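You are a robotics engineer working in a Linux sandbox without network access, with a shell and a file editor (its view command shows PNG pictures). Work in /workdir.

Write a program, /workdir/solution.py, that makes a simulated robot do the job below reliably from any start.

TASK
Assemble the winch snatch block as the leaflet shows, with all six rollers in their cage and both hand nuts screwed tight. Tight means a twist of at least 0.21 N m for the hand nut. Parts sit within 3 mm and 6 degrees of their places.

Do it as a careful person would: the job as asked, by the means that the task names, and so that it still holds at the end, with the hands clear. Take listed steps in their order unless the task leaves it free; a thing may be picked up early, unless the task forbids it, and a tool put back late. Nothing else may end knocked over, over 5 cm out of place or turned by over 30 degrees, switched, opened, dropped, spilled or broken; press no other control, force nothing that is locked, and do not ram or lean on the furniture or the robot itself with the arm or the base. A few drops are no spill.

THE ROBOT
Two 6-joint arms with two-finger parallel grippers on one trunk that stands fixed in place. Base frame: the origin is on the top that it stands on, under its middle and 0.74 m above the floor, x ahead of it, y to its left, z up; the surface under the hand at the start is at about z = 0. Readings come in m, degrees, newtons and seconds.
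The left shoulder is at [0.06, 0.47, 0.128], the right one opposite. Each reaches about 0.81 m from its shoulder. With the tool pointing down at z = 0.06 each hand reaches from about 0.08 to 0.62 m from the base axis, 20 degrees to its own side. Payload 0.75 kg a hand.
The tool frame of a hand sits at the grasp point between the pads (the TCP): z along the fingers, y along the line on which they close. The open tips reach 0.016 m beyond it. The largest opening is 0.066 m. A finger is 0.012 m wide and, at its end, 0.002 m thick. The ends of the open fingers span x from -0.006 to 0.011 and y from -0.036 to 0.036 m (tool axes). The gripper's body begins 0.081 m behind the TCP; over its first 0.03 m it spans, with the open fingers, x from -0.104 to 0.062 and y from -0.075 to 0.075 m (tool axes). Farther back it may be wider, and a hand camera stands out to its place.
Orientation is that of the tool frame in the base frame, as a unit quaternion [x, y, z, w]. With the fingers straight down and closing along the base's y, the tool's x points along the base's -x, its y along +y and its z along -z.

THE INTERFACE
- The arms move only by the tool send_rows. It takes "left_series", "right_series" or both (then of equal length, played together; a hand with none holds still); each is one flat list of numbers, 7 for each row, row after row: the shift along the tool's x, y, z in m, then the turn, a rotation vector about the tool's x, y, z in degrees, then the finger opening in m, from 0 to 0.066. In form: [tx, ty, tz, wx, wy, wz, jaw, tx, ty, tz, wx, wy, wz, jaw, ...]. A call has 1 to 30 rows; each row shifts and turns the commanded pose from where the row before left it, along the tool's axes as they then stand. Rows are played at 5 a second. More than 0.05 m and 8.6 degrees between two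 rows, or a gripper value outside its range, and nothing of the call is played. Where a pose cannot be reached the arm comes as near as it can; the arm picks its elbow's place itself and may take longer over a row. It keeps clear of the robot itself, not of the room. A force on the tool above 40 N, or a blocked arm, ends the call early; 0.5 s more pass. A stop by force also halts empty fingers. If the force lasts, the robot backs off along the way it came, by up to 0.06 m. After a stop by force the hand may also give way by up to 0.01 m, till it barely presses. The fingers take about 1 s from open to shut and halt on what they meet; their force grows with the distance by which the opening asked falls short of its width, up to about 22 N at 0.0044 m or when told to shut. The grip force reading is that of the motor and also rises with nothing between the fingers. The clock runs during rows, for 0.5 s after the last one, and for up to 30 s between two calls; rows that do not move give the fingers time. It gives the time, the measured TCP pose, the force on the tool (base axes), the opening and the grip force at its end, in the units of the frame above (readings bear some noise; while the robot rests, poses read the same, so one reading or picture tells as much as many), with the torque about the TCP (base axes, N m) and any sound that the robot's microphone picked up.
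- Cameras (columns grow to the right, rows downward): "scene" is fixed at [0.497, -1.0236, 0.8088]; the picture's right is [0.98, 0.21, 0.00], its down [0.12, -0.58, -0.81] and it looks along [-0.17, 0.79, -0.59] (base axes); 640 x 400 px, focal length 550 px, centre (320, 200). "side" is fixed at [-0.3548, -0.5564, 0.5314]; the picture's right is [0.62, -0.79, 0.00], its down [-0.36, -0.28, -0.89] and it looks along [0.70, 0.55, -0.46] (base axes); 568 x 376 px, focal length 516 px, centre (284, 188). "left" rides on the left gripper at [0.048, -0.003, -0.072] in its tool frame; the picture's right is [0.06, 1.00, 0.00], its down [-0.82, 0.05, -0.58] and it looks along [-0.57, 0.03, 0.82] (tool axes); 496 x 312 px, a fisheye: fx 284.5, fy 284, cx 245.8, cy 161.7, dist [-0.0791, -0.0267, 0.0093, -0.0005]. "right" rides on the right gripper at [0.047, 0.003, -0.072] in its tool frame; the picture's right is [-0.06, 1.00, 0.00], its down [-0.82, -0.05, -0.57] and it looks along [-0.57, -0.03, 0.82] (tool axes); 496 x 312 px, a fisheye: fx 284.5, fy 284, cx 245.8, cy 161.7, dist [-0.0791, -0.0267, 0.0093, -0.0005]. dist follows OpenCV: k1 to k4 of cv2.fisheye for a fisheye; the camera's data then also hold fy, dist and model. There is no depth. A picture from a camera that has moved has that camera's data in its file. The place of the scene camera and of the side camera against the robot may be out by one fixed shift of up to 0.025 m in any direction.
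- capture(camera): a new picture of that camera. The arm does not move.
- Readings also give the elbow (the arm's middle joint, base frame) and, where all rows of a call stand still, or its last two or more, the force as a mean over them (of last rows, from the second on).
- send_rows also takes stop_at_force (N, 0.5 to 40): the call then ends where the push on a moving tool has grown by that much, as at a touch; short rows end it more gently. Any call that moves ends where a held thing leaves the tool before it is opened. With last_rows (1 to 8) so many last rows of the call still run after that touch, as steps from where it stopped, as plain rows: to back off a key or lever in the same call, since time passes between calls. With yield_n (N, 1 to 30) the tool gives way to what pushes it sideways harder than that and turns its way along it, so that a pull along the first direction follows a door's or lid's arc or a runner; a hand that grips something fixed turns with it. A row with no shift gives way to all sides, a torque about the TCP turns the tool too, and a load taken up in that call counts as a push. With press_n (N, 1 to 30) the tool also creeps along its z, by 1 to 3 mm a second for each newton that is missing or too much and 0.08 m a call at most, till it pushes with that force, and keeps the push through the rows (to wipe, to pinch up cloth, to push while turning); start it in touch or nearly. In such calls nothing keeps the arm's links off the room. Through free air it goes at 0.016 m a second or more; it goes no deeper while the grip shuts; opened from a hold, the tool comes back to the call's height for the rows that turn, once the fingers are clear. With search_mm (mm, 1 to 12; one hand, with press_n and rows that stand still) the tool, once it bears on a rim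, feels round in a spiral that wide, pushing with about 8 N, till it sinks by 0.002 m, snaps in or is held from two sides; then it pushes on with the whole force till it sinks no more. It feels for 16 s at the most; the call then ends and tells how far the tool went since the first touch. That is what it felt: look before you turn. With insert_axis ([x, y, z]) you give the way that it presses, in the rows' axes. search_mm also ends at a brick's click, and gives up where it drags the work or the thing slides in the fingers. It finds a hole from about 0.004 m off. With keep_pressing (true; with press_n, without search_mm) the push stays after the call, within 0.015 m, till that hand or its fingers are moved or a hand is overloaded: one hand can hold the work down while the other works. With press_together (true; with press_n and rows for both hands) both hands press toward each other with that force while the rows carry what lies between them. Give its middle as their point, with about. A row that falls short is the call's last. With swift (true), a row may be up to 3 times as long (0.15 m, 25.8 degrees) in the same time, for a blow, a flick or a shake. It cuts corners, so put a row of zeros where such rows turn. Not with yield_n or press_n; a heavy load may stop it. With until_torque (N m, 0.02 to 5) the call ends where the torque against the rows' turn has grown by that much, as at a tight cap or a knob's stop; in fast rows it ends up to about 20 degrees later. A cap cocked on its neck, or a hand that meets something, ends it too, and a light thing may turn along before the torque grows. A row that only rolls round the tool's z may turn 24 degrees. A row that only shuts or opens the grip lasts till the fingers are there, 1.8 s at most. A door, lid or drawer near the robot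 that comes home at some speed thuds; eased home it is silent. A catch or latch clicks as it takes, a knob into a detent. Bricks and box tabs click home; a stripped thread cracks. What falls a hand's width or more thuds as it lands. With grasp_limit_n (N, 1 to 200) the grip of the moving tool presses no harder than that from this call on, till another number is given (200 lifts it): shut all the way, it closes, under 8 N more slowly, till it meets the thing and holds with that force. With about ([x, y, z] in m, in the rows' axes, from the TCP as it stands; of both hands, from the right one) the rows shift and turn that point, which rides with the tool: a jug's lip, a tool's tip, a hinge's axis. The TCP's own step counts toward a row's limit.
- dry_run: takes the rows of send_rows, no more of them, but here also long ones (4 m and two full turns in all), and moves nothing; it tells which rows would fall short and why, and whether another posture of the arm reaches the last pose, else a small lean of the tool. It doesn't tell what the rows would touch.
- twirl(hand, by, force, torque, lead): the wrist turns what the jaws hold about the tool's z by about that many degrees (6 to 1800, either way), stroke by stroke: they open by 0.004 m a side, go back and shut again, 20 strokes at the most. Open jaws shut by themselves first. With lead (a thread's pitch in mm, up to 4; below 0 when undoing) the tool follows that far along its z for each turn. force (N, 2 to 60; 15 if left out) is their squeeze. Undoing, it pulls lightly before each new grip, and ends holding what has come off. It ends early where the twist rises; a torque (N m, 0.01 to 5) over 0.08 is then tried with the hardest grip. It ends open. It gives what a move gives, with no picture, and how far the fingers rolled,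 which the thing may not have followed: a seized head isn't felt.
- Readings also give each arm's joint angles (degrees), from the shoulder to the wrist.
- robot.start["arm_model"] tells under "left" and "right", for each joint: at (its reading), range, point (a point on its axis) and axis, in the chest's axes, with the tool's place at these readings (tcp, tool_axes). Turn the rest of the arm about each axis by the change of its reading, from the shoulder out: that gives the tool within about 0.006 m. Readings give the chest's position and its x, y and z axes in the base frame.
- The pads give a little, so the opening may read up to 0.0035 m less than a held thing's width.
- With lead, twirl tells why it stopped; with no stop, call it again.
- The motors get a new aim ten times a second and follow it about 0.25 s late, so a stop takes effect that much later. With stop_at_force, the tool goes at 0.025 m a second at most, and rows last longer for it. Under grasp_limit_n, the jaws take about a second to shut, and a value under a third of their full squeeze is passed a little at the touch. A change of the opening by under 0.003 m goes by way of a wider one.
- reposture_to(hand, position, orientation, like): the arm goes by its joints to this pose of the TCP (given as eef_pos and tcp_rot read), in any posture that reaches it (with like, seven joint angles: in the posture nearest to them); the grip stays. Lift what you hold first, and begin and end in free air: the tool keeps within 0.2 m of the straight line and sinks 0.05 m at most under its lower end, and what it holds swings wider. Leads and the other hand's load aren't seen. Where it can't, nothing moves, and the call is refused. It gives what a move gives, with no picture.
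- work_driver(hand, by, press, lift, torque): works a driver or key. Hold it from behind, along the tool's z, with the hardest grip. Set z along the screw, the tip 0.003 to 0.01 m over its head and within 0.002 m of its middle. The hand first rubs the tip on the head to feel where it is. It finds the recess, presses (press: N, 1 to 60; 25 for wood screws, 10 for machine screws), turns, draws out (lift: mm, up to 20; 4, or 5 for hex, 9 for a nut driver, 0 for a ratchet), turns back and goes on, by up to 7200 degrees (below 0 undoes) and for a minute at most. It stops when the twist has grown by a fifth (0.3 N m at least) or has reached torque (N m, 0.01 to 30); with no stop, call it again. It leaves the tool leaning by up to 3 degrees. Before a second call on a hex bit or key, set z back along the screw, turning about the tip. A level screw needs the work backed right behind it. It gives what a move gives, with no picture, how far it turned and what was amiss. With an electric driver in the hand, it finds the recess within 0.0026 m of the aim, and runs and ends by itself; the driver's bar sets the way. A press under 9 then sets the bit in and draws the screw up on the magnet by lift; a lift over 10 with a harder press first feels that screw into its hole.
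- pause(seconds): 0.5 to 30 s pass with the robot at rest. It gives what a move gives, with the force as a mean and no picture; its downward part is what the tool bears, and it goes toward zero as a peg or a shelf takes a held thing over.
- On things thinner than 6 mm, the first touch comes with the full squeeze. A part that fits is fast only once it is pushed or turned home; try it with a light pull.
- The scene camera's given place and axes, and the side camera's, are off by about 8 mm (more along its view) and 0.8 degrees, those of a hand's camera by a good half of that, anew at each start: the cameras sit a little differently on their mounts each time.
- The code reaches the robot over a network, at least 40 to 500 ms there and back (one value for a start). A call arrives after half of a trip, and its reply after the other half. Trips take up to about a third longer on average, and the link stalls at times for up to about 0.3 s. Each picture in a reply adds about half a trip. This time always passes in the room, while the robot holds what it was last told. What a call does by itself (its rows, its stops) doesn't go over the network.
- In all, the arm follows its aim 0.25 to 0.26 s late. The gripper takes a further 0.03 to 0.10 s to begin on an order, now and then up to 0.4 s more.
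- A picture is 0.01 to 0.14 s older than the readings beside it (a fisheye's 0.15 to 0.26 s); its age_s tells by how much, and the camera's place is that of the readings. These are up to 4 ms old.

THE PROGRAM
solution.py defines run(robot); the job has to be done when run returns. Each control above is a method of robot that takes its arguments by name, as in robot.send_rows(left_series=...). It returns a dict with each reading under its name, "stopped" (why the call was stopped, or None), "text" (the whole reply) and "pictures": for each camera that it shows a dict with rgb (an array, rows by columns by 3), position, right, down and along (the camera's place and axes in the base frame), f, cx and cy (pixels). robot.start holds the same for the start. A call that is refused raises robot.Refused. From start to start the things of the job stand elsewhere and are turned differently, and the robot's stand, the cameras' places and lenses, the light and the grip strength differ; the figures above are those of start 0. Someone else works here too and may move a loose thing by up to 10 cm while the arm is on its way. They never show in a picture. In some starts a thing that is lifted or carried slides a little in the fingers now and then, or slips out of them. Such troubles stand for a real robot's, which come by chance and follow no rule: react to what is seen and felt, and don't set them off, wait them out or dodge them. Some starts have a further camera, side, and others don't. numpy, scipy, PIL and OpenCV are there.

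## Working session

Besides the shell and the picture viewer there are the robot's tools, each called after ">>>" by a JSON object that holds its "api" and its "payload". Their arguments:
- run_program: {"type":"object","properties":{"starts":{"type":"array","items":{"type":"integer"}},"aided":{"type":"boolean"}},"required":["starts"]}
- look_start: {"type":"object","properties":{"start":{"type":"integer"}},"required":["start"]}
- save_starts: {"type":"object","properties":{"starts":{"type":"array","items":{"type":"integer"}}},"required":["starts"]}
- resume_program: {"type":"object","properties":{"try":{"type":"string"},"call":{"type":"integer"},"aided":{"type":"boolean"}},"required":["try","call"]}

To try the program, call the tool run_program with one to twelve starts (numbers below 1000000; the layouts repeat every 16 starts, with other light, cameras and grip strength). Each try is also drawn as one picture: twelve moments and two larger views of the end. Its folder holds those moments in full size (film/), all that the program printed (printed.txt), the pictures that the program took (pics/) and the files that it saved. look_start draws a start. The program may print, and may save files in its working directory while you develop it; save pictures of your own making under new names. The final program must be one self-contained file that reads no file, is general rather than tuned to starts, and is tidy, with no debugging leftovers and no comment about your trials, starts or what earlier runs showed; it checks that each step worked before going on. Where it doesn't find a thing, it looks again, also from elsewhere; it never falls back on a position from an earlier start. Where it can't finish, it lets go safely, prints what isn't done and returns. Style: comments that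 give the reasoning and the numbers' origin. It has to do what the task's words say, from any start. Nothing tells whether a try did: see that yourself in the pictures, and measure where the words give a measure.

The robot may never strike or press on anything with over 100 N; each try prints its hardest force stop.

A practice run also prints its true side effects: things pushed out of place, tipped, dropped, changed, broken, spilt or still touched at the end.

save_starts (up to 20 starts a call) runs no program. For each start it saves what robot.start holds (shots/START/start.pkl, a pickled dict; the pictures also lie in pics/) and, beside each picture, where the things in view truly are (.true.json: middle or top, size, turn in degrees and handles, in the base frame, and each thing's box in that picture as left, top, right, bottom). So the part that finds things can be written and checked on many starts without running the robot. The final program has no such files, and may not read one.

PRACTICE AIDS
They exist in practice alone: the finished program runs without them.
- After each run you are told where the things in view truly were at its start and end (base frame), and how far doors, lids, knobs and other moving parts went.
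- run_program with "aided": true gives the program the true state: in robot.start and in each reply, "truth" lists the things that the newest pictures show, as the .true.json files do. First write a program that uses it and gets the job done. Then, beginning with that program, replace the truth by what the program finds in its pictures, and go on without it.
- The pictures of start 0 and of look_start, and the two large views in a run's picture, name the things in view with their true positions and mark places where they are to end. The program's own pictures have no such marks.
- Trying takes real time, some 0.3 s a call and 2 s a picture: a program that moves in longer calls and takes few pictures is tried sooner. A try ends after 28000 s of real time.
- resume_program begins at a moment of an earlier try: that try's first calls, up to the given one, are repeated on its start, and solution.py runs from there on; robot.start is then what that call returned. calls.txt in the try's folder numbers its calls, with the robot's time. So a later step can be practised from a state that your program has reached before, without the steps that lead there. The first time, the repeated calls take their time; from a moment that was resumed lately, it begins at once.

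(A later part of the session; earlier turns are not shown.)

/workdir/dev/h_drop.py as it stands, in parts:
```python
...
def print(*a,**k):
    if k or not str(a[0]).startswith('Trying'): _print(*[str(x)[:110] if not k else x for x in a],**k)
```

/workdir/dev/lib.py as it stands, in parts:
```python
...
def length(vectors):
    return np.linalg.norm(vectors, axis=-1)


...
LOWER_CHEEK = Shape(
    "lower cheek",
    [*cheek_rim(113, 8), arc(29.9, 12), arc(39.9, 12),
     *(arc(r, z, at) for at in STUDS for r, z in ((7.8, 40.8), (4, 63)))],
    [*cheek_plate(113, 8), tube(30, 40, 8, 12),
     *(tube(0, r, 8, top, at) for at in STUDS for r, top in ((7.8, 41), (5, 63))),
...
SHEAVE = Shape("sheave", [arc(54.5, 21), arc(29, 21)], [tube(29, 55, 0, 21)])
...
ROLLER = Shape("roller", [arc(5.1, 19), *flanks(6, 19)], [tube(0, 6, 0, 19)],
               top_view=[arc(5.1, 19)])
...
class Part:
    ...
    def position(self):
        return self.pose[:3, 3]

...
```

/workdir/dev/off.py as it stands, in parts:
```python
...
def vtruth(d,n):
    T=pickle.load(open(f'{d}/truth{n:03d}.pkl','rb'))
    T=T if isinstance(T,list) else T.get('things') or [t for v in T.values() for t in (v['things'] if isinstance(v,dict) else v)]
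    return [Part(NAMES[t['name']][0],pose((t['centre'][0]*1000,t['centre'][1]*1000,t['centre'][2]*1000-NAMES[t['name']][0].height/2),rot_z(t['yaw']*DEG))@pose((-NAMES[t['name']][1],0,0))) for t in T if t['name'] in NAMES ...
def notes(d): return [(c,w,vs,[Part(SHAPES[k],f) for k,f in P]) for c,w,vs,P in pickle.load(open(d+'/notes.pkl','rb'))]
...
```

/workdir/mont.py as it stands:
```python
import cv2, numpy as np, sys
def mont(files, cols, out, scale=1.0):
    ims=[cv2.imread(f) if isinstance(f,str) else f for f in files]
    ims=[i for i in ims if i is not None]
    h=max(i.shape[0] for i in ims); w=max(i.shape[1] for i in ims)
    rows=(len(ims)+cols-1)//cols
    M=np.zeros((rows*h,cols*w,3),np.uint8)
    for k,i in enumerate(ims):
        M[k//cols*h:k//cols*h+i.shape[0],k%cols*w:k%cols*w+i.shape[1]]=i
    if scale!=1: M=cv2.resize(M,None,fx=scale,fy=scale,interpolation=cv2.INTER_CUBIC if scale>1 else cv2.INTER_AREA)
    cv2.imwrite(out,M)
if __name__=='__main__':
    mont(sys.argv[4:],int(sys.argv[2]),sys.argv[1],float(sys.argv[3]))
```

```bash
cd /workdir && cat dev/lg.sh; dev/lg.sh 025_start72 190 420 | cut -c1-230 | head -70; cat dev/pics.py | head -20
```

```text
#!/bin/bash
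# lg.sh RUN from to : compact log between calls
python3 - "$@" <<'P'
import sys,re,glob
f=glob.glob('/workdir/runs/'+sys.argv[1])[0]+'/log.txt'; a,b=int(sys.argv[2]),int(sys.argv[3]); out='';last=''
for l in open(f):
    m=re.match(r'c(\d+) (\S+) (.*)',l)
    if not m or not a<=int(m[1])<=b or m[2]=='found': continue
    if m[2] in('lower','settle') and m[2]==last: out+=' '+m[3]
    else: out+='\n'+l.rstrip()[:170]
    last=m[2]
print(re.sub(r'(\] -?\d+)\.\d\d',r'\1',out))
P

c194 lower [2.1 -1.6 -8.1] 1 [0.6 -1.2 -2.8] 1 [0.7 -0.7 0.3] 2
c197 held v35 sheave s0.63 [232.9 106.7 72.6][0.2 0.1 -0.5] inhand [0.1 41.3 -7.2][0.9 -0.5 74.9] 25 0.74 [-0.8 -0.7 0.5 0.0 0.2 -0.0]
c197 block v35 lower cheek s0.54 [233.9 105.1 0.1][0.0 0.0 -0.8]
c198 lower [-0.2 0.5 -38.1] 2 [0.1 -0.2 -29.6] 1 [0.3 0.1 -21.6] 2 [-0.4 -0.5 -13.9] 2 [0.5 -0.4 -5.3] 2 [0.2 -0.6 -1.0] 1 [-0.2 -0.1 0.7] 1
c205 held v36 sheave s0.64 [234.0 105.0 26.4][0.2 0.0 -0.8] inhand [0.1 41.2 -7.1][1.0 -0.4 74.9] 25 0.66 [-0.2 -0.1 0.3 0.2 0.2 0.0]
c205 block v36 lower cheek s0.84 [233.6 105.5 0.1][0.0 0.0 -0.5]
c206 lower [0.4 -0.0 -11.6] 1 [0.0 -0.1 -9.1] 1 [-0.3 0.2 -5.8] 1 [0.2 0.0 -2.6] 1 [-0.0 -0.0 -0.7] 5 [-0.1 0.1 -0.5] 4 [-0.9 0.0 -1.5] 12 [-0.9 0.0 -1.4] 14
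c213 SHORT sheave 0 12.41 11
c219 block v37 lower cheek s0.71 [233.0 105.3 0.1][0.0 0.0 -0.5]
c219 SEATED v37 sheave s0.53 [233.8 104.9 12.1][0.0 0.0 -0.5] [0.9 -0.4 12.0][0.0 0.0 -0.0] 0 [53.5 45.6 16.7]
c219 STATE t3 cpu 55
c221 pick inner race s0.72 [118.4 -256.1 0.2][0.0 0.0 0.0] right 11.08 222.18 12.00
c226 sighted v38 inner race s0.68 [117.5 -257.5 -0.1][-0.0 0.0 0.0] 73
c227 lower [-0.5 0.5 -14.7] 6 [0.4 0.3 -4.9] 6 [-0.4 0.3 -1.4] 6 [0.3 0.2 0.0] 5
c231 sighted v39 inner race s0.61 [117.6 -257.5 -0.2][-0.0 -0.0 0.0] 71
c233 lower [-0.5 -0.0 -16.5] 6 [0.8 0.1 -12.1] 6 [0.1 -0.3 -7.8] 6 [-0.3 0.0 -4.5] 6 [-0.3 0.3 -1.1] 7 [0.4 0.3 0.9] 6
c239 closed [-1.5 0.1 -8.5][0.5 11.6 -75.1] 31
c245 lower [-1.8 0.2 -12.0] 2 [-1.2 0.2 -1.6] 3 [0.2 0.3 4.2] 2
c248 held v40 inner race s0.54 [233.1 104.5 68.4][0.5 -0.6 -0.3] inhand [-2.0 0.2 -8.5][0.6 11.6 -90.1] 31 0.69 [0.1 0.5 -0.8 0.0 -1.3 -0.0]
c248 block v40 lower cheek s0.47 [233.3 105.0 0.1][0.0 0.0 -0.2]
c249 lower [1.6 -0.1 1.2] 1
c250 held v41 inner race s0.64 [232.3 103.3 49.9][-0.4 -0.3 -0.3] inhand [-2.3 0.6 -8.4][0.5 11.6 -90.1] 31 0.69 [1.6 0.2 -2.0 -0.2 -2.1 0.0]
c250 block v41 lower cheek s0.47 [233.9 105.4 0.1][0.0 0.0 -0.4]
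c251 lower [0.6 -0.8 -12.4] -1 [-1.0 -0.3 -10.3] 3 [-0.3 0.4 -8.2] 1 [0.9 -0.9 -1.3] 1 [0.2 -0.9 -0.4] -3 [0.5 -0.8 -20.2] 4 [0.4 -0.8 -19.8] 7 [0.1 -1.0 -19.3] 13
c258 SHORT inner race 0 30.33 11
c260 held v42 inner race s0.66 [233.1 105.5 37.1][-4.1 -0.4 -0.6] inhand [-2.2 0.5 -9.5][0.3 15.4 -90.1] 30 0.70 [2.2 -0.1 -3.9 -0.1 1.9 0.0]
c260 block v42 lower cheek s0.45 [233.1 105.0 0.1][0.0 -0.0 -0.1]
c261 lower [-0.5 -0.1 0.3] -1 [-0.5 0.0 -20.8] 2 [-0.4 -0.2 -16.4] 2 [-0.4 -0.3 -14.1] 3 [-0.5 -0.3 -11.8] 3 [-0.5 -0.1 -9.4] 4 [-0.6 0.0 -7.4] 3 [-0.8 -0.1 -2.7] 4 [-0.8 0.1 -2.2] 8 [-1.1 0.2 -1.7] 12
c270 SHORT inner race 1 12.69 11
c276 block v43 lower cheek s0.41 [233.4 99.5 0.1][0.0 -0.0 3.0]
c276 SEATED v43 inner race s0.14 [233.3 99.4 12.1][0.0 -0.0 3.0] [-0.1 -0.1 12.0][0.0 -0.0 0.0] -0 [13.7 9.3 15.8 20.9 28.6 26.5 24.7 27.9 20.5 7.6 7.8]
c280 block v44 lower cheek s0.41 [233.5 98.6 0.1][0.0 -0.0 4.4]
c280 SEATED v44 inner race s0.16 [233.6 98.5 12.1][0.0 -0.0 4.4] [0.1 -0.1 12.0][0.0 0.0 0.0] 0 [15.0 11.7 15.5 17.4 24.1 23.7 20.0 23.2 21.3 11.3 5.7]
c284 block v45 lower cheek s0.43 [234.3 98.1 0.1][0.0 -0.0 4.8]
c284 SEATED v45 inner race s0.18 [234.3 98.0 12.1][0.0 -0.0 4.8] [-0.0 -0.1 12.0][0.0 -0.0 -0.0] 0 [16.0 13.3 18.8 18.1 22.8 20.5 18.9 18.2 17.8 13.1 9.5]
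c288 block v46 lower cheek s0.45 [234.5 99.2 0.1][0.0 -0.0 3.4]
c288 SEATED v46 inner race s0.18 [234.4 99.2 12.1][0.0 -0.0 3.4] [-0.1 0.0 12.0][-0.0 -0.0 -0.0] 0 [16.5 14.3 15.8 15.0 19.6 20.2 17.4 16.7 16.1 12.6 8.3]
c292 block v47 lower cheek s0.39 [234.8 98.8 0.2][0.0 -0.0 3.4]
c292 SEATED v47 inner race s0.30 [234.8 98.9 12.2][0.0 -0.0 3.4] [-0.1 0.1 12.0][-0.0 -0.0 -0.0] 0 [19.2 15.1 16.4 15.4 19.3 18.0 16.1 15.3 15.8 12.2 8.7]
c292 SETBACK the inner race is not to be seen in its seat
c323 pick inner race s0.66 [234.6 106.4 11.3][0.9 -1.1 0.0] left 16.64 403.14 12.00
c326 sighted v53 inner race s0.70 [234.4 106.1 11.6][0.9 -1.1 -0.2] 8
c327 lower [1.5 -2.3 -15.9] 4 [0.9 -1.6 -6.4] 3 [-0.5 -0.6 -1.3] 3 [-0.0 -0.1 0.1] 4
c331 sighted v54 inner race s0.67 [234.3 106.0 12.0][0.8 -1.1 -0.9] 12
c333 lower [-0.2 -0.4 -16.6] 3 [0.3 0.1 -12.7] 3 [-0.1 0.2 -8.4] 4 [-0.6 0.1 -5.2] 3 [0.2 0.2 -0.6] 4 [0.7 0.2 0.5] 3
c339 closed [3.0 -0.0 -9.0][-0.1 -11.9 74.9] 31
c345 lower [1.2 -2.1 -9.2] 3 [1.0 -1.6 -3.2] 3 [0.4 -1.0 -0.1] 3
c348 held v55 inner race s0.63 [235.8 99.3 72.9][0.0 -0.1 3.4] inhand [3.4 -0.1 -8.8][-0.1 -11.9 44.9] 31 0.71 [2.2 0.1 -1.2 -0.5 -1.7 -0.1]
c348 block v55 lower cheek s0.47 [233.9 99.2 0.2][0.0 -0.0 5.3]
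c349 lower [-0.1 0.2 -13.6] 2 [-2.1 0.0 -9.5] 12 [1.2 -1.3 2.7] 3
c352 held v56 inner race s0.36 [236.1 99.9 48.5][-0.1 -0.0 5.6] inhand [5.2 0.2 -8.4][-0.1 -11.8 44.9] 31 0.44 [2.9 0.6 -1.7 1.2 2.2 0.3]
c352 block v56 lower cheek s0.48 [233.9 99.1 0.2][0.0 -0.0 5.3]
c353 lower [0.5 -1.5 -10.4] 4 [1.0 -1.3 -7.5] 5 [1.3 -1.5 -5.7] 9 [0.8 -2.1 -4.6] 11 [0.4 -2.6 -2.3] 13 [-0.0 -2.7 -1.8] 13 [-0.6 -3.3 -24.3] 16
c359 SHORT inner race 0 35.34 11
c361 held v57 inner race s0.57 [234.3 100.4 43.8][0.1 -2.0 5.6] inhand [4.5 0.3 -6.8][0.4 -13.4 44.9] 31 0.68 [-3.8 -0.5 3.1 -0.9 0.9 -0.2]
c361 block v57 lower cheek s0.43 [233.9 99.1 0.2][0.0 -0.0 6.0]
c362 lower [0.6 -0.8 -9.0] 1 [0.7 -1.1 -7.1] 6 [0.3 -1.0 -4.6] 6 [0.1 -1.1 -3.2] 11
c365 SHORT inner race 1 39.19 11
c367 held v58 inner race s0.58 [234.4 100.1 45.3][-0.0 -1.4 6.5] inhand [3.8 0.3 -6.7][0.4 -14.7 44.9] 30 0.77 [-4.9 0.3 3.2 0.8 2.6 0.2]
c367 block v58 lower cheek s0.46 [233.8 98.7 0.2][0.0 -0.0 6.2]
c368 lower [-0.1 -1.6 -11.0] -1 [-0.2 -1.5 -10.5] 6 [-0.3 -1.6 -7.7] 7 [0.3 -1.4 -4.5] 5 [0.0 -1.6 -3.2] 10
c372 SHORT inner race 2 39.46 11
c374 held v59 inner race s0.55 [234.3 100.2 45.8][0.9 -0.5 6.4] inhand [3.6 0.4 -6.5][0.6 -14.7 45.0] 30 0.76 [-2.8 0.4 2.7 0.7 1.5 0.2]
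c374 block v59 lower cheek s0.46 [233.8 98.7 0.1][0.0 -0.0 6.6]
c375 lower [1.5 -0.8 -10.6] -0 [1.4 -1.1 -9.5] 4 [1.5 -0.9 -8.1] 7 [1.6 -1.0 -6.1] 7 [1.9 -0.9 -3.8] 10
c379 SHORT inner race 3 39.54 11
c381 held v60 inner race s0.60 [234.1 99.7 45.4][1.0 -0.2 6.6] inhand [3.5 0.5 -6.2][0.8 -14.6 45.0] 30 0.72 [-2.6 0.5 2.9 1.0 0.8 0.3]
c381 block v60 lower cheek s0.48 [233.4 98.2 0.1][0.0 -0.0 6.8]
c382 lower [1.6 -2.3 -8.2] 0 [1.5 -2.5 -7.5] 2 [1.5 -2.5 -7.4] 6 [1.7 -2.5 -5.4] 6 [1.7 -2.3 -4.1] 10
# usage: pics.py rundir size zoom view[:note] ...   crops round the noted part with the noted poses drawn
from off import *
d=glob.glob('/workdir/runs/'+sys.argv[1])[0]; size,z=int(sys.argv[2]),int(sys.argv[3]); N=pickle.load(open(d+'/notes.pkl','rb')); ims=[]
args=[]
for a in sys.argv[4:]: args+=[a] if a[0].isdigit() else [f'{n[2][-1]}:{a}' for n in N if n[1]==a]
for a in args:
    n,_,w=a.partition(':'); n=int(n); v=loadview(d,n); m=[x for x in N if n in x[2] and w in x[1]]
    P=[Part(SHAPES[k],f) for k,f in m[-1][3]] if m else []
    c=apply(P[0].pose,(0,0,P[0].shape.height*.7)) if P else v.hand[:3,3]
    im=draw(v,P,z,crop=(c,size) if size else None); cv2.putText(im,f'{n} {m[-1][1] if m else ""}',(2,12),0,.45,(255,255,0)); ims.append(im)
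mont(ims,max(1,min(len(ims),1600//ims[0].shape[1])),'/workdir/v/a.png')
```

```bash
cd /workdir && ./py dev/pics.py 025_start72 0 1 37:block 40:block 42:block 43:block 44:block 47:block && cat dev/src/40_fit.py | sed -n 1,120p
```

```text
# ------------------------------------------------------------- fitting parts to pictures

def spread(level=5.0, height=2.0, tilt=0.2, turn=10.0):
    """How far a pose may be off, as a twist; tilt and turn are given in degrees."""
    return np.array([level, level, height, tilt * DEG, tilt * DEG, turn * DEG])


def edge_equations(view, part, others, reach, pivot):
    """For each visible edge point: how far off it is found, how clearly, and how its
    picture moves with a twist of the part about the pivot."""
    points, pixels, normals = view.visible_outline(part, others)
    if not len(points):
        return np.zeros(0), np.zeros(0), np.zeros((0, 6))
    shifted = view.project(points + 0.01 * np.eye(3)[:, None])
    by_shift = ((shifted - pixels) * normals).sum(axis=-1).T / 0.01
    return (*view.find_edges(pixels, normals, reach),
            np.c_[by_shift, np.cross(points - pivot, by_shift)])


def robust_step(slopes, misses, weights, scale, stiffness, pull):
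    """Least squares that discounts misses beyond "scale", tied to "pull" by a prior."""
    step = np.zeros(len(pull))
    for widen in (3, 1.7, 1, 1):
        trust = weights / (1 + ((misses - slopes @ step) / (scale * widen)) ** 2)
        information = slopes.T @ (slopes * trust[:, None]) + stiffness
        step = np.linalg.solve(information, slopes.T @ (trust * misses) + stiffness @ pull)
    return step


def carry(parts, frame):
    """Gives the first part this pose, and takes the others along."""
    move = frame @ inverse(parts[0].pose)
    for part in parts[1:]:
        part.pose = move @ part.pose
    parts[0].pose = frame


def refine(part, views, freedom, others=(), reaches=(4, 2.5, 1.5), riders=()):
    """Fits a part's pose to the edges in the pictures; gives the share of edges found.

    Riders are parts that move with it, and whose edges count too.
    """
    expected, bodies = part.pose, [part, *riders]
    for reach in reaches:
        misses, clarity, slopes = map(np.concatenate, zip(
            *(edge_equations(view, body, others, reach, part.position)
              for view in views for body in bodies)))
        step = robust_step(slopes, misses, clarity, reach / 4, np.diag(freedom ** -2),
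                           twist_between(part.pose, expected))
        carry(bodies, nudged(part.pose, step))
    # An edge is found to within 0.8 pixels, and chamfers blur its place by 0.3 mm.
    leeway = np.hypot(0.8, 0.3 * length(slopes[:, :3]))
    found = clarity * np.exp(-((misses - slopes @ step) / leeway) ** 2)
    # A part of which little is in view cannot earn full support.
    part.support = found.sum() / max(len(found), min(0.4 * len(part.shape.edges), 50))
    part.evidence = found.sum() / (len(found) + len(part.shape.edges))
    return part.support


def edge_field(colours, grain, blur):
    """Each pixel's edge direction as a doubled-angle vector, of length 1 on a clear edge.

    Doubling the angle makes light-on-dark and dark-on-light alike, as steel requires.
    """
    smooth = cv2.GaussianBlur(colours, (0, 0), blur)
    gx, gy = (cv2.Sobel(smooth, cv2.CV_32F, *d, scale=1 / 8) for d in ((1, 0), (0, 1)))
    xx, yy, xy = (cv2.transform(a * b, np.ones((1, 3))) for a, b in ((gx, gx), (gy, gy), (gx, gy)))
    return np.dstack([xx - yy, 2 * xy]) / (xx + yy + np.float32(2 * grain / blur) ** 2)[..., None]


def doubled(normals):
    return np.c_[normals[:, 0] ** 2 - normals[:, 1] ** 2, 2 * normals[:, 0] * normals[:, 1]]


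def shift_scores(view, points, normals, shifts, blur, clear=1):
    """How well an outline matches the picture's edges after each of these shifts in space."""
    field = edge_field(view.colours.astype(np.float32) / LEVELS, view.grain, blur)
    found = sample(field * np.atleast_3d(np.float32(clear)), view.project(points + shifts[:, None]))
    return (found * doubled(normals)).sum(axis=(1, 2))


def lattice(extents, step):
    return np.array(list(itertools.product(
        *(step * np.arange(-(extent // step), extent // step + 1) for extent in extents))))


# -------------------------------------------------------------------------- calibration

def fit_mount(arm, views):
    """Finds where the camera sits from the outline of the fingers in its own pictures."""
    def outlines():
        return [(v, *v.outline(finger_edges(v.opening), v.hand)) for v in views]

    def shift_fingers(shift):
        arm.mount = pose(-shift) @ arm.mount
        for view in views:
            view.place()

    for extent, step, blur in ((13, 1.6, 3.5), (2, 0.5, 1.5)):
        shifts = lattice([extent] * 3, step)
        shift_fingers(shifts[np.argmax(sum(
            shift_scores(view, points[::2], normals[::2], shifts @ view.hand[:3, :3].T, blur)
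            for view, points, _, normals in outlines()[::2]))])
    for reach in (3, 2):
        equations = []
        for view, points, pixels, normals in outlines():
            shifted = view.project(points + 0.01 * view.hand[:3, :3].T[:, None])
            equations.append((((shifted - pixels) * normals).sum(axis=-1).T / 0.01,
                              *view.find_edges(pixels, normals, reach)))
        slopes, misses, clarity = map(np.concatenate, zip(*equations))
        shift_fingers(robust_step(slopes, misses, clarity, 0.5, np.eye(3), np.zeros(3)))


def camera_twists(view, arms):
    """How the camera moves, about the base's origin, with each error term of the arms."""
    errors = view.arm.linkage.errors
    moves = [view.camera_with(errors + step) @ inverse(view.camera)
             for step in 1e-4 * np.eye(len(errors))]
    own = np.array([twist_between(np.eye(4), move) for move in moves]).T / 1e-4
    return np.hstack([own * (arm is view.arm) for arm in arms])
```

View /workdir/v/a.png

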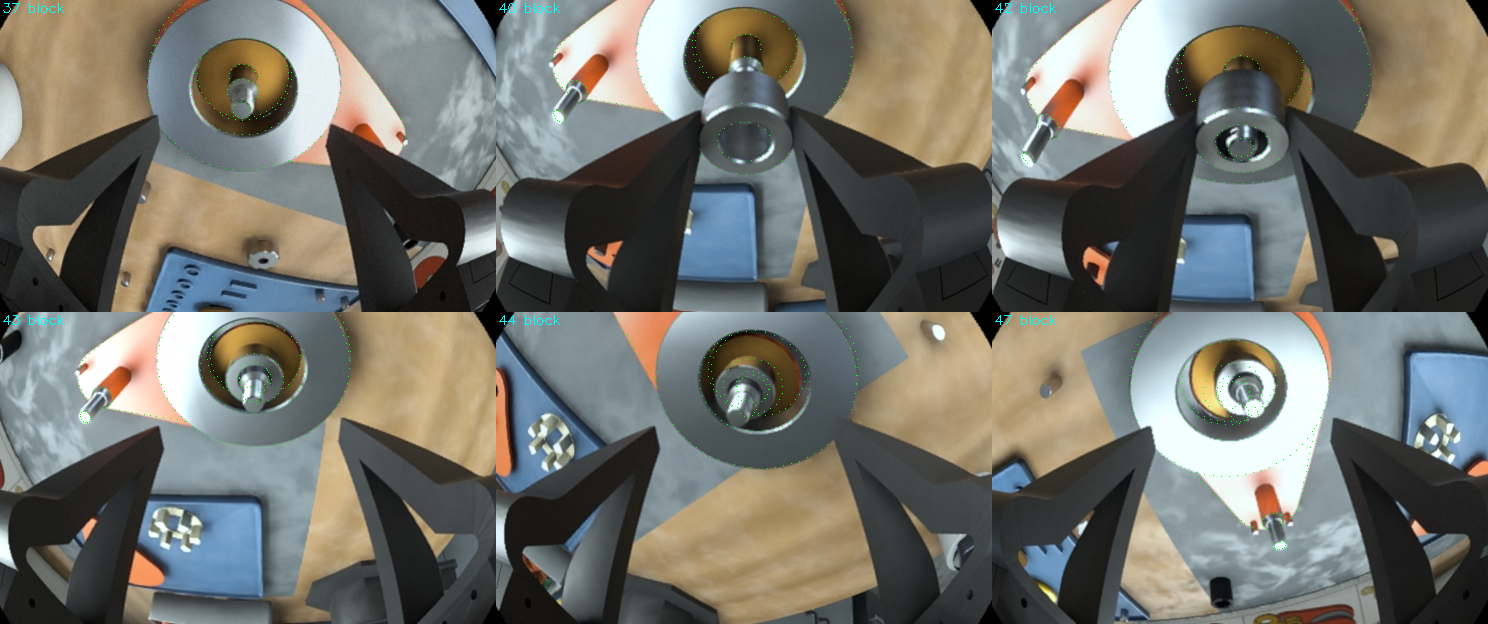

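```bash
cd /workdir && sed -n 120,301p dev/src/20_arm.py; cat dev/tr.py; cat dev/off.py
```

```text
        self.lead = np.zeros(2)     # how far aside of a goal the plan has to lie to hit it
        self.sense = np.zeros(6)    # the way each joint was last driven, -1 to 1
        self.jaw = OPEN             # the commanded opening
        self.load = None            # the part in the fingers
        self.held = np.eye(4)       # its pose in the hand frame

    def _take(self, reply):
        self.reply = reply
        self.read = pose(np.array(reply[self.side + "_eef_pos"]) * 1000,
                         Rotation.from_quat(reply[self.side + "_tcp_rot"]).as_matrix()) @ HAND
        self.q = self.linkage.joints(self.read)
        self.opening = reply[self.side + "_opening"] * 1000

    @property
    def hand(self):
        return self.linkage.true_pose(self.q)

    @property
    def tip(self):
        """The point, in the hand frame, that has to land exactly."""
        return self.held[:3, 3] if self.load else np.zeros(3)

    @property
    def push(self):
        """The upward force on the hand in N, the joints' friction included."""
        return self.reply[self.side + "_wrist_force"][2]

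    @property
    def twist(self):
        """The torque in N m that resists a clockwise turn, the wrist's friction included."""
        return self.reply[self.side + "_torque"][2]

    def grips(self, width):
        """Whether the fingers are shut on something this wide; their pads give by up to 3.5 mm."""
        return self.jaw == 0 and width - 4 < self.opening < width + 2

    def bearing(self, position):
        offset = np.asarray(position)[:2] - self.linkage.shoulder[:2]
        return np.arctan2(offset[1], offset[0])

    def look(self):
        time.sleep(0.2)   # a picture is about that old, and must not show the arm still moving
        return View(self, self.robot.capture(camera=self.side)["pictures"][self.side])

    def _rows(self, aims):
        """Rows that lead the command through these poses, within the row limits."""
        rows = []
        tools = [aim @ inverse(HAND) for aim in [self.aim, *aims]]
        for old, new in zip(tools, tools[1:]):
            twist = twist_between(old, new)
            count = 1 + int(max(length(twist[:3]) / 49, length(twist[3:]) / (8.5 * DEG)))
            for i in range(count):
                axes = nudged(old, twist * i / count)[:3, :3]
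                rows.append([*(twist[:3] @ axes / count / 1000),
                             *(twist[3:] @ axes / count / DEG), self.jaw / 1000])
        return rows

    def _series(self, rows):
        return {self.side + "_series": [float(value) for row in rows for value in row]}

    def _play(self, rows, **options):
        for i in range(0, len(rows), 30):
            try:
                self._take(self.robot.send_rows(**self._series(rows[i:i + 30]), **options))
            except self.robot.Refused as refusal:
                raise Setback(f"the {self.side} arm refused a move: {refusal}") from refusal
            if self.reply["stopped"] or "out of reach" in self.reply["text"]:
                # After a stop the robot takes the measured pose for its command.
                self.aim, self.plan = self.read, self.hand
                raise Setback(f"the {self.side} arm stopped: "
                              f"{self.reply['stopped'] or 'pose out of reach'}")

    def _send(self, aims):
        self._play(self._rows(aims))
        self.aim = aims[-1]

    def follow(self, path, rest=0):
        """Leads the hand through these poses, a row each.

        Where a joint reverses, its command jumps across the slack. Otherwise the wrist would
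        start before the shoulder, and swing the fingers some 6 mm aside.
        """
        aims, goals = [], [self.linkage.readings_at(hand) for hand in (self.plan, *path)]
        for old, new in zip(goals, goals[1:]):
            self.sense = np.clip(self.sense + (new - old) / REVERSAL, -1, 1)
            aims.append(self.linkage.chain(new + self.linkage.lag(new, self.sense))[0])
        self.plan = path[-1]
        self._send(aims + aims[-1:] * rest)

    def admits(self, path):
        """Whether the robot finds that this path keeps the arm clear of its own body."""
        goals = map(self.linkage.readings_at, path[::-max(4, len(path) // 15)][::-1])
        aims = [self.aim] + [self.linkage.chain(q)[0] for q in goals]
        moves = [HAND @ inverse(old) @ new @ inverse(HAND) for old, new in zip(aims, aims[1:])]
        rows = [[*m[:3, 3] / 1000, *rotvec(m[:3, :3]) / DEG, self.jaw / 1000] for m in moves]
        try:
            return "robot's body" not in self.robot.dry_run(**self._series(rows))["text"]
        except self.robot.Refused:   # too long a way for a dry run; the move itself will tell
            return True

    def roll(self, angle, **options):
        """Turns the wrist alone, anticlockwise as seen from above."""
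        count = 1 + int(abs(angle) / (23.5 * DEG))
        self._play([[0, 0, 0, 0, 0, -angle / count / DEG, self.jaw / 1000]] * count, **options)
        turn = inverse(HAND) @ pose(axes=rot_z(-angle)) @ HAND
        self.aim, self.plan = self.aim @ turn, self.plan @ turn

    def polar(self, hand):
        """A pose as the arm has it: radius, bearing, height, roll and a lean vector."""
        bearing = self.bearing(hand[:3, 3])
        return np.r_[length(hand[:2, 3] - self.linkage.shoulder[:2]), bearing, hand[2, 3],
                     wrap(yaw_of(hand) - bearing), rotvec(rot_z(-yaw_of(hand)) @ hand[:3, :3])]

    def from_polar(self, radius, bearing, z, roll, *lean):
        return pose(self.linkage.shoulder * (1, 1, 0) + polar(radius, bearing, z),
                    rot_z(bearing + roll) @ rot(lean or (0, 0, 0)))

    def within_reach(self, hand):
        """The pose, rolled, leant and shifted along the arm just as far as it needs to be."""
        radial = polar(1, self.bearing(hand[:3, 3]))
        side = 1 if self.polar(hand)[0] > 200 else -1
        for _ in range(30):
            roll = self.polar(hand)[3]
            wrist = wrap(self.linkage.readings_at(hand)[5] + roll) - roll
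            hand = hand @ pose(axes=rot_z(wrist - np.clip(wrist, -FULL_ROLL, FULL_ROLL)))
            if self.linkage.reaches(hand):
                return hand
            hand = nudged(hand, side * np.r_[-2 * radial, np.cross(radial, (0, 0, 2 * DEG))])
        raise Setback(f"the {self.side} arm cannot reach a place")

    def way(self, stations, pace):
        """Poses from here through the stations, at so many mm a row.

        The way curves round the arm's foot, and the hand turns as its wrist allows.
        """
        path, stations = [], [self.plan, *stations]
        for start, end in zip(stations, stations[1:]):
            old, new = self.polar(start), self.polar(end)
            change = new - old
            turn = np.hypot(change[1] + change[3], length(change[4:]))
            count = 1 + int(max(length(end[:3, 3] - start[:3, 3]) / pace, turn / (7.5 * DEG)))
            path += [self.from_polar(*at) for at in np.linspace(old, new, count + 1)[1:]]
        return [self.within_reach(hand) for hand in path]

    def miss(self, goal):
        return apply(goal, self.tip) - apply(self.hand, self.tip)

    def lower(self, goal, pace=4.0, free=0.0, steering=0.5):
        """Sinks to the goal, or until something holds it up; gives the height that is left.

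        Each step takes up a share of the sideways miss. Within "free" mm from the start nothing
        is in the way, so the steps are long there. A touch shows in two ways at once: the hand
        falls behind its command, and the force grows, by about 1 N for each mm of that.
        """
        gap, behind = -self.miss(goal)[2], 0.0
        pushes = [4.0]   # what friction alone usually shows on the way down
        wary = max(gap - free, 0)
        while (gap > 0.6 and behind < 16
               and self.push < np.median(pushes) + (12 if behind < 2 else 5)):
            step = max(np.clip(gap, 1, pace), 0.65 * (gap - wary))
            end = pose((*self.lead, self.plan[2, 3] - goal[2, 3] - step)) @ goal
            self.follow(self.way([end], max(2.1, step / 4)))
            miss = self.miss(goal)
            self.lead = np.clip(self.lead + steering * miss[:2], -6, 6)
            gap, behind = -miss[2], max(0.0, behind + min(step, pace) - 1.5 * (gap + miss[2]))
            pushes += [] if behind else [self.push]
            note("lower", None, [], miss @ rot_z(self.q[0]), self.push)
        return gap

    def approach(self, goal):
        if self.lower(raised(goal, 0.6), free=np.inf) > 5:
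            raise Setback(f"something is in the {self.side} hand's way")

    def rise(self, height):
        """Goes straight up, gently at first while the joints reverse."""
        height += self.hand[2, 3] - self.plan[2, 3]
        self.follow(self.way([raised(self.plan, z) for z in (2, 5, 10) if z < height]
                             + [raised(self.plan, height)], 12))

    def fingers(self, opening):
        self.jaw = float(np.clip(opening, 0, OPEN))
        self._send([self.aim] * 2)
from off import *
def trace(run):
    f=open(glob.glob('/workdir/runs/'+run)[0]+'/trace.pkl','rb'); L=[]
    try:
        while 1: L.append(pickle.load(f))
    except EOFError: return L
if __name__=='__main__':
    L=trace(sys.argv[1]); R=list(map(int,sys.argv[2:]))
    for p,(c,side,a,q,h,F,o,ld) in zip(L,L[1:]):
        if any(x<=c<=y for x,y in zip(R[::2],R[1::2])):
            f=lambda v,k=2:' '.join(f'{x:{k+3}.{k}f}' for x in v)
            print(c,side[0],'lag',f((a-q)[[0,1,2,4]]/DEG),'| dq',f((q-p[3])[[0,1,2,4]]/DEG),'| d',f((h[:3,3]-p[4][:3,3])@rot_z(q[0]),1),'| F',f(F@rot_z(q[0]),0))
# offline helpers built on lib
import sys,pickle,glob,json,time; sys.path.insert(0,'/workdir/dev'); sys.path.insert(0,'/workdir')
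import lib
from lib import *
from mont import mont
np.set_printoptions(precision=2,suppress=True,linewidth=200)
class Fake:
    def __init__(s,start): s.start=start
def mkview(arm,reply,pic):
    arm._take(reply); v=View(arm,pic); v.rgb=pic['rgb']; return v
def survey(d):
    st,log=pickle.load(open(d+'/survey.pkl','rb')); arms={s:Arm(Fake(st),s) for s in ('left','right')}
    return st,arms,[mkview(arms[s],r,p) for s,r,p in log]
NAMES={'lower cheek':(LOWER_CHEEK,39),'upper cheek':(UPPER_CHEEK,30),'thrust washer':(WASHER,0),'rope sheave':(SHEAVE,0),'inner race':(RACE,0),'roller cage':(CAGE,0),'steel roller':(ROLLER,0),'spacer bush':(BUSH,0),'anchor eye':(EYE,36),'hand nut':(NUT,0)}
def truth(s):
    seen={}
    for f in glob.glob(f'/workdir/shots/{s%16}/pics/*.true.json'):
        for t in json.load(open(f))['things']: seen[(t['name'],tuple(t['centre']))]=t
    return [Part(NAMES[t['name']][0],pose((t['centre'][0]*1000,t['centre'][1]*1000,t['foot_top_z'][0]*1000),rot_z(t['yaw']*DEG))@pose((-NAMES[t['name']][1],0,0))) for t in (seen[k] for k in sorted(seen)) if t['name'] in NAMES]
def draw(v,parts=(),z=1,mask=False,pts=None,crop=None,col=(0,255,0)):
    im=cv2.resize(np.ascontiguousarray(v.rgb[:,:,::-1]),None,fx=z,fy=z,interpolation=cv2.INTER_CUBIC)
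    if mask:
        c,_=cv2.findContours(cv2.resize(v.clear,None,fx=z,fy=z),cv2.RETR_LIST,cv2.CHAIN_APPROX_NONE); cv2.drawContours(im,c,-1,(255,0,255),1)
    P=[v.visible_outline(p,parts)[1] for p in parts]+([pts] if pts is not None else [])
    for px in P:
        for a,b in ((px+.5)*z-.5).round().astype(int):
            if 0<=a<496*z-1 and 0<=b<312*z-1: im[b:b+1+(z>2),a:a+1+(z>2)]=col
    if crop is not None:
        c=(v.project(crop[0])*z).astype(int); im=cv2.getRectSubPix(im,(crop[1],crop[1]),(float(c[0]),float(c[1])))
    return im
def show(P,T):
    for p in P:
        d=min((q for q in T if q.shape is p.shape),key=lambda q:apart(q.pose,p.pose),default=None)
        print(f'   {p.shape.name:12s}{p.support:.2f}',p.position.round(),(p.position-d.position).round(1) if d and apart(d.pose,p.pose)<12 else 'FALSE')
def crops(V,pos,parts=(),z=3,size=150,n=8):
    return ([draw(v,parts,z,True,crop=(np.array(pos,float),size)) for v in V if v.faces(np.array(pos,float),0) and sample(v.clear,v.project(np.array([[pos]],float)))[0,0]]+[np.zeros((size,size,3),np.uint8)]*n)[:n]
def boot(d):
    st,arms,V=survey(d); A=list(arms.values())
    for a in A: fit_mount(a,[v for v in V if v.arm is a])
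    calibrate_roughly(A,V); S=Search(V); P=[]
    for sh,n in ((LOWER_CHEEK,1),(UPPER_CHEEK,1),(WASHER,2)): P+=S.find(sh,n,P,6)
    calibrate_finely(A,[(V,P)]); return A,V,P
def mosaic(V,z,area=BENCH):
    area=np.array(area); T=np.zeros((*area[1,::-1],3)); W=np.zeros((*area[1,::-1],1))+1e-9
    for v in V:
        c=v.colours; v.colours=v.rgb[...,::-1].astype(np.int16)*LEVELS; w,im,ok=v.plan(area,z); v.colours=c
        T[w]+=im*ok[...,None]; W[w]+=ok[...,None]
    return (T/W).astype(np.uint8)
def dims(obs,label='',reach=2.5):
    """obs: list of (view, part, others). Fits per edge group an outward offset and a height offset."""
    sh=obs[0][1].shape; E=sh.edges; gap=length(np.diff(E[:,:3],axis=0)); 
    cut=np.r_[0,1+np.flatnonzero((gap>7.5)|(np.diff(E[:,2])!=0)|(np.diff(E[:,6])!=0)|((E[1:,3:6]*E[:-1,3:6]).sum(1)<.75)),len(E)]
    out=[]
    for a,b in zip(cut,cut[1:]):
        rows=[]
        for v,p,o in obs:
            sh.edges=E[a:b]; P,px,n=v.visible_outline(p,o); P0=v.outline(E[a:b],p.pose)[0]; sh.edges=E
            if not len(P): continue
            k=[length(P0-x).argmin() for x in P]; N=np.c_[seen_from_above(E[a:b])[1],np.zeros(b-a)][k]@p.pose[:3,:3].T
            rows.append((np.c_[((v.project(P+.01*N)-px)*n).sum(1),((v.project(P+.01*p.pose[:3,2])-px)*n).sum(1)]*100,*v.find_edges(px,n,reach)))
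        if not rows: continue
        J,m,c=map(np.concatenate,zip(*rows)); st=robust_step(J,m,c,.5,np.eye(2),np.zeros(2))
        out.append(f'[{E[a,0]:.0f},{E[a,1]:.0f},{E[a,2]:.0f}] dr{st[0]:+.2f} dz{st[1]:+.2f} s{(c*np.exp(-((m-J@st)/.9)**2)).mean():.2f}')
    print(sh.name,label,len(obs),'; '.join(out[:9]))
def loadview(d,n,arms=None,raw=False):
    r=pickle.load(open(f'{d}/view{n:03d}.pkl','rb')); pic=dict(r['pic'],rgb=cv2.imdecode(r['png'],1)[...,::-1])
    if arms is None:
        a=Arm(Fake(ST0),r['side'])
    else: a=arms[r['side']]
    if not raw: a.linkage.errors=r['errors']; a.mount=raised(r['mount'],2.1*(d.split('/')[-1]<'011'))
    v=mkview(a,r['reply'],pic); v.n=n; return v
ST0=pickle.load(open('/workdir/shots/0/start.pkl','rb'))
SHAPES={v.name:v for v in vars(lib).values() if isinstance(v,Shape)}
for v in LYING.values(): v.name='lying '+v.name; SHAPES[v.name]=v
def restock(d,cls=None):
    b=(cls or Bench)(Fake(pickle.load(open(d+'/start.pkl','rb')))); arms={a.side:a for a in b.arms}
    V=[loadview(d,n,arms,True) for n in range(sum(map(len,SURVEY.values())))]; b.survey=lambda:V; b.take_stock(); return b,V
def stocked(d,n=21):
    d='/workdir/runs/'+d; s=pickle.load(open(d+'/state_stock.pkl','rb')); st=pickle.load(open(d+'/start.pkl','rb')); arms={}
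    for ad,ld in s['arms']:
        a=Arm(Fake(st),ad['side']); a.mount=ad['mount']; a.linkage.errors=ld['errors']; arms[a.side]=a
    return [loadview(d,k,arms,True) for k in range(n)],[Part(SHAPES[k],f) for k,f,*_ in s['loose']]
def vtruth(d,n):
    T=pickle.load(open(f'{d}/truth{n:03d}.pkl','rb'))
    T=T if isinstance(T,list) else T.get('things') or [t for v in T.values() for t in (v['things'] if isinstance(v,dict) else v)]
    return [Part(NAMES[t['name']][0],pose((t['centre'][0]*1000,t['centre'][1]*1000,t['centre'][2]*1000-NAMES[t['name']][0].height/2),rot_z(t['yaw']*DEG))@pose((-NAMES[t['name']][1],0,0))) for t in T if t['name'] in NAMES]
def notes(d): return [(c,w,vs,[Part(SHAPES[k],f) for k,f in P]) for c,w,vs,P in pickle.load(open(d+'/notes.pkl','rb'))]
lib.note=lib.pz=lambda *a:None
```

```bash
cd /workdir && cat dev/h_base.py dev/h_asm.py; ls runs/025_start72 | grep -v view | head -30
```

```text
import pickle, sys, time, types, os
np.set_printoptions(precision=2,suppress=True,linewidth=200)
LOG=open('log.txt','w',buffering=1); NPIC=[0]; CALLS=[0]
_vi=View.__init__
def _vinit(self,arm,picture):
    _vi(self,arm,picture); self.n=NPIC[0]; NPIC[0]+=1; self.png=cv2.imencode('.png',np.ascontiguousarray(picture['rgb'][...,::-1]))[1]
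    pickle.dump(dict(side=arm.side,reply={k:v for k,v in arm.reply.items() if k not in('pictures','text')},pic={k:v for k,v in picture.items() if k!='rgb'},png=self.png,errors=arm.linkage.errors,mount=arm.mount),open(f'view{self.n:03d}.pkl','wb'))
View.__init__=_vinit
def fmt(x):
    if isinstance(x,(float,np.floating)): return f'{x:.2f}'
    if isinstance(x,(list,tuple,np.ndarray)): return '['+' '.join(f'{v:.1f}' if isinstance(v,(float,np.floating)) else fmt(v) for v in x)+']'
    return str(x)
def pz(f): return fmt(f[:3,3])+fmt(np.r_[rotvec(f[:3,:3]@rot_z(-yaw_of(f)))[:2],yaw_of(f)]/DEG)
NOTES=[]
def note(what,part,views,*more):
    parts=[] if part is None else part if isinstance(part,list) else [part]
    t=f'c{CALLS[0]} {what} '+(f'v{views[-1].n} ' if views else '')
    for p in parts[:1]: t+=f'{p.shape.name} s{p.support:.2f} {pz(p.pose)} '+(f'inhand {pz(inverse(views[-1].hand)@p.pose)} ' if views and what in('closed','fit','lifted','held') else '')
    print(t+' '.join(map(fmt,more)),file=LOG)
    NOTES.append((CALLS[0],what,[v.n for v in views],[(p.shape.name,p.pose.copy()) for p in parts])); pickle.dump(NOTES,open('notes.pkl','wb'))
class Counting:
    def __init__(s,r): s.r=r; s.start=r.start; s.Refused=r.Refused
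    def __getattr__(s,n):
        f=getattr(s.r,n)
        def g(**k):
            CALLS[0]+=1; r=f(**k)
            if n=='dry_run':
                if "body" in r['text']: print(f'c{CALLS[0]} dry',r['text'][:120],file=LOG)
                return r
            if n=='capture' and 'truth' in r: pickle.dump(r['truth'],open(f'truth{NPIC[0]:03d}.pkl','wb'))
            if r.get('stopped') or 'out of reach' in r.get('text','') or n=='twirl' or 'sound' in r.get('text','').lower() or 'heard' in r.get('text','').lower():
                print(f'c{CALLS[0]} !!',n,r.get('stopped'),'|',' / '.join(l for l in r['text'].split('\n') if not l.startswith(('left_','right_','chest')))[:500],file=LOG)
            return r
        return g
SHAPES={v.name:v for v in list(globals().values()) if isinstance(v,Shape)}
for v in LYING.values(): v.name='lying '+v.name; SHAPES[v.name]=v
def save_state(b,tag):
    P=lambda L:[(p.shape.name,p.pose,p.support,p.evidence) for p in L]
    d=dict(arms=[({k:v for k,v in a.__dict__.items() if k not in('robot','linkage','reply','load')},a.linkage.__dict__) for a in b.arms],trays=P(b.trays),loose=P(b.loose),block=P(b.block),calls=CALLS[0],npic=NPIC[0])
    pickle.dump(d,open(f'state_{tag}.pkl','wb')); print(f'c{CALLS[0]} STATE {tag} cpu {time.process_time():.0f}',file=LOG)
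def load_state(cls,robot,path):
    d=pickle.load(open(path,'rb')); b=cls.__new__(cls); b.robot=robot; b.arms=[]; b.scenes=[]; b.doubts=[]; b.setbacks=0; b.handled=None; b.screwed=collections.Counter(); b.dice=np.random.default_rng(0); CALLS[0]=d['calls']; NPIC[0]=d['npic']
    for ad,ld in d['arms']:
        a=Arm.__new__(Arm); a.__dict__.update(ad); a.robot=robot; a.load=None; a.linkage=Linkage.__new__(Linkage); a.linkage.__dict__.update(ld); a.reply={}; b.arms.append(a)
    for k in('trays','loose','block'):
        L=[]
        for n,f,su,ev in d[k]: p=Part(SHAPES[n],f); p.support=su; p.evidence=ev; L.append(p)
        setattr(b,k,L)
    return b
real_run=run
def run(robot):
    import traceback
    try: main(robot)
    except Exception: traceback.print_exc(file=LOG); print('HARNESS CAUGHT',traceback.format_exc().split('\n')[-2])
TRACE=open('trace.pkl','wb',buffering=0); _sd=Arm._play
def _send2(self,aims,**k):
    try: _sd(self,aims,**k)
    finally: pickle.dump((CALLS[0],self.side,self.linkage.joints(self.aim),self.q,self.hand,self.reply[self.side+'_wrist_force'],self.opening,bool(self.load)),TRACE)
Arm._play=_send2
_ps=Assembler.persist; NT=[0]
def _persist(self,task):
    _ps(self,task); save_state(self,'stock' if not NT[0] else f't{NT[0]}'); NT[0]+=1
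Assembler.persist=_persist
def main(robot):
    pickle.dump(robot.start,open('start.pkl','wb'))
    real_run(Counting(robot))
calls.txt
film
film.png
log.txt
notes.pkl
pics
printed.txt
solution.py
start.pkl
state_stock.pkl
state_t1.pkl
state_t2.pkl
state_t3.pkl
state_t4.pkl
trace.pkl
truth000.pkl
truth001.pkl
truth002.pkl
truth003.pkl
truth004.pkl
truth005.pkl
truth006.pkl
truth007.pkl
truth008.pkl
truth009.pkl
truth010.pkl
truth011.pkl
truth012.pkl
truth013.pkl
truth014.pkl
```

```bash
cd /workdir && ./py dev/tr.py 025_start72 266 276; cat > /tmp/c4.py <<'E'
from off import *
import os
# true sheave offset from the stud through each run: when does it jump?
for d in sorted(glob.glob('/workdir/runs/02[1245]*')):
    N=notes(d); last=None; out=[]
    for c,w,vs,P in N:
        if w!='block' or not os.path.exists(f'{d}/truth{vs[-1]:03d}.pkl'): continue
        if any(p.shape is ROLLER for p in P): break
        if not any(p.shape is SHEAVE and p.position[2]<14 for p in P): continue
        T=vtruth(d,vs[-1]); s=[t for t in T if t.shape is SHEAVE]; k=[t for t in T if t.shape is LOWER_CHEEK]
        if s and k:
            o=(s[0].position-k[0].position)[:2]
            if last is None or length(o-last)>.9: out.append(f'v{vs[-1]}({P[-1].shape.name[-5:]}) {length(o):.1f}'); last=o
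    print(d[-11:],*out)
E
./py /tmp/c4.py
```

```text
266 r lag -0.35 -0.18  0.23  0.41 | dq -0.02  0.12  0.25 -0.36 | d -0.0 -0.2 -2.4 | F   7   2   4
267 r lag -0.38  0.06  0.15  0.46 | dq  0.03 -0.05  0.52 -0.67 | d  0.1 -0.1 -2.0 | F   6   2   3
268 r lag -0.39 -0.04  0.21  0.51 | dq  0.01  0.30  0.35 -0.65 | d  0.2  0.1 -4.7 | F   6   0   4
269 r lag -0.32  0.17  0.48  0.05 | dq -0.07 -0.01  0.13 -0.15 | d -0.0 -0.2 -0.5 | F   6   2   9
270 r lag -0.34  0.29  0.66 -0.14 | dq  0.01  0.00  0.11 -0.22 | d  0.3 -0.1 -0.5 | F  11   1  12
271 r lag -0.24  0.02  0.91 -0.44 | dq -0.09  0.38 -0.02 -0.04 | d -0.4 -1.1 -3.8 | F  -3   1   6
272 r lag -0.08  1.56  6.28 -8.26 | dq -0.16 -1.55 -5.37  7.82 | d -1.9 -2.9 41.6 | F  -2  -0  -6
275 r lag -1.96 -7.47 16.45 -16.94 | dq  1.86  4.72 -16.04 16.36 | d -4.8  2.5 34.1 | F -21  -1  -5
/021_start1 v37(heave) 0.6
021_start14 v37(heave) 0.7 v42( race) 1.2 v47(cage) 0.7
021_start16 v37(heave) 0.4 v42( race) 2.1 v52(cage) 3.1 v64(cage) 3.4 v75(cage) 2.5
/021_start2 v37(heave) 0.9 v44( race) 0.5 v49(cage) 0.9
021_start20 v37(heave) 1.0
021_start21 v37(heave) 1.1
021_start24 v37(heave) 0.7
021_start25 v35(heave) 0.4 v41( race) 0.7 v46(cage) 0.4
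021_start27 v37(heave) 1.0
021_start28 v42(heave) 1.4
021_start29 v56(heave) 0.9 v66( race) 0.4 v67( race) 1.0 v68( race) 0.3 v76( race) 1.0
/021_start7 v37(heave) 2.1
/022_start1 v37(heave) 1.8
022_start16 v37(heave) 0.4
022_start20 v37(heave) 1.4
022_start29 v44(heave) 0.1
022_start35 v51(heave) 1.7
022_start38 v35(heave) 0.8
022_start41 v35(heave) 1.3 v40( race) 0.4
022_start42 v37(heave) 2.1
022_start44 v42(heave) 2.5
022_start46 v37(heave) 1.1
022_start47 v37(heave) 0.3 v44( race) 1.3
/022_start7 v37(heave) 2.6
024_start61 v44(heave) 1.1
024_start62 v37(heave) 0.3 v49( race) 1.9
024_start63 v44(heave) 1.2
024_start64 v53(heave) 1.9 v58( race) 1.2
024_start66 v37(heave) 0.5 v49(cage) 1.3
024_start67 v49(heave) 53.3 v78(heave) 0.7
024_start68 v37(heave) 1.0
024_start69 v44(heave) 1.3
024_start71 v89(heave) 1.5
024_start73 v35(heave) 0.7 v40( race) 1.0
025_start60 v58(heave) 0.7
025_start65 v44(heave) 1.0
025_start66 v37(heave) 0.9
025_start68 v37(heave) 1.4
025_start69 v44(heave) 1.1
025_start70 v35(heave) 0.8
025_start72 v37(heave) 2.0 v43( race) 7.7 v57( race) 6.8 v60( race) 7.3 v61( race) 7.1 v71( race) 6.1 v82( race) 7.1 v89( race) 7.3 v100( race) 8.2 v102( race) 7.3 v119( race) 6.4 v121( race) 7.4 v137( race) 6.3 v139( race) 7.2 v143( race) 6.3 v145( race) 7.2
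025_start74 v46(heave) 2.1 v59(cage) 0.7
```

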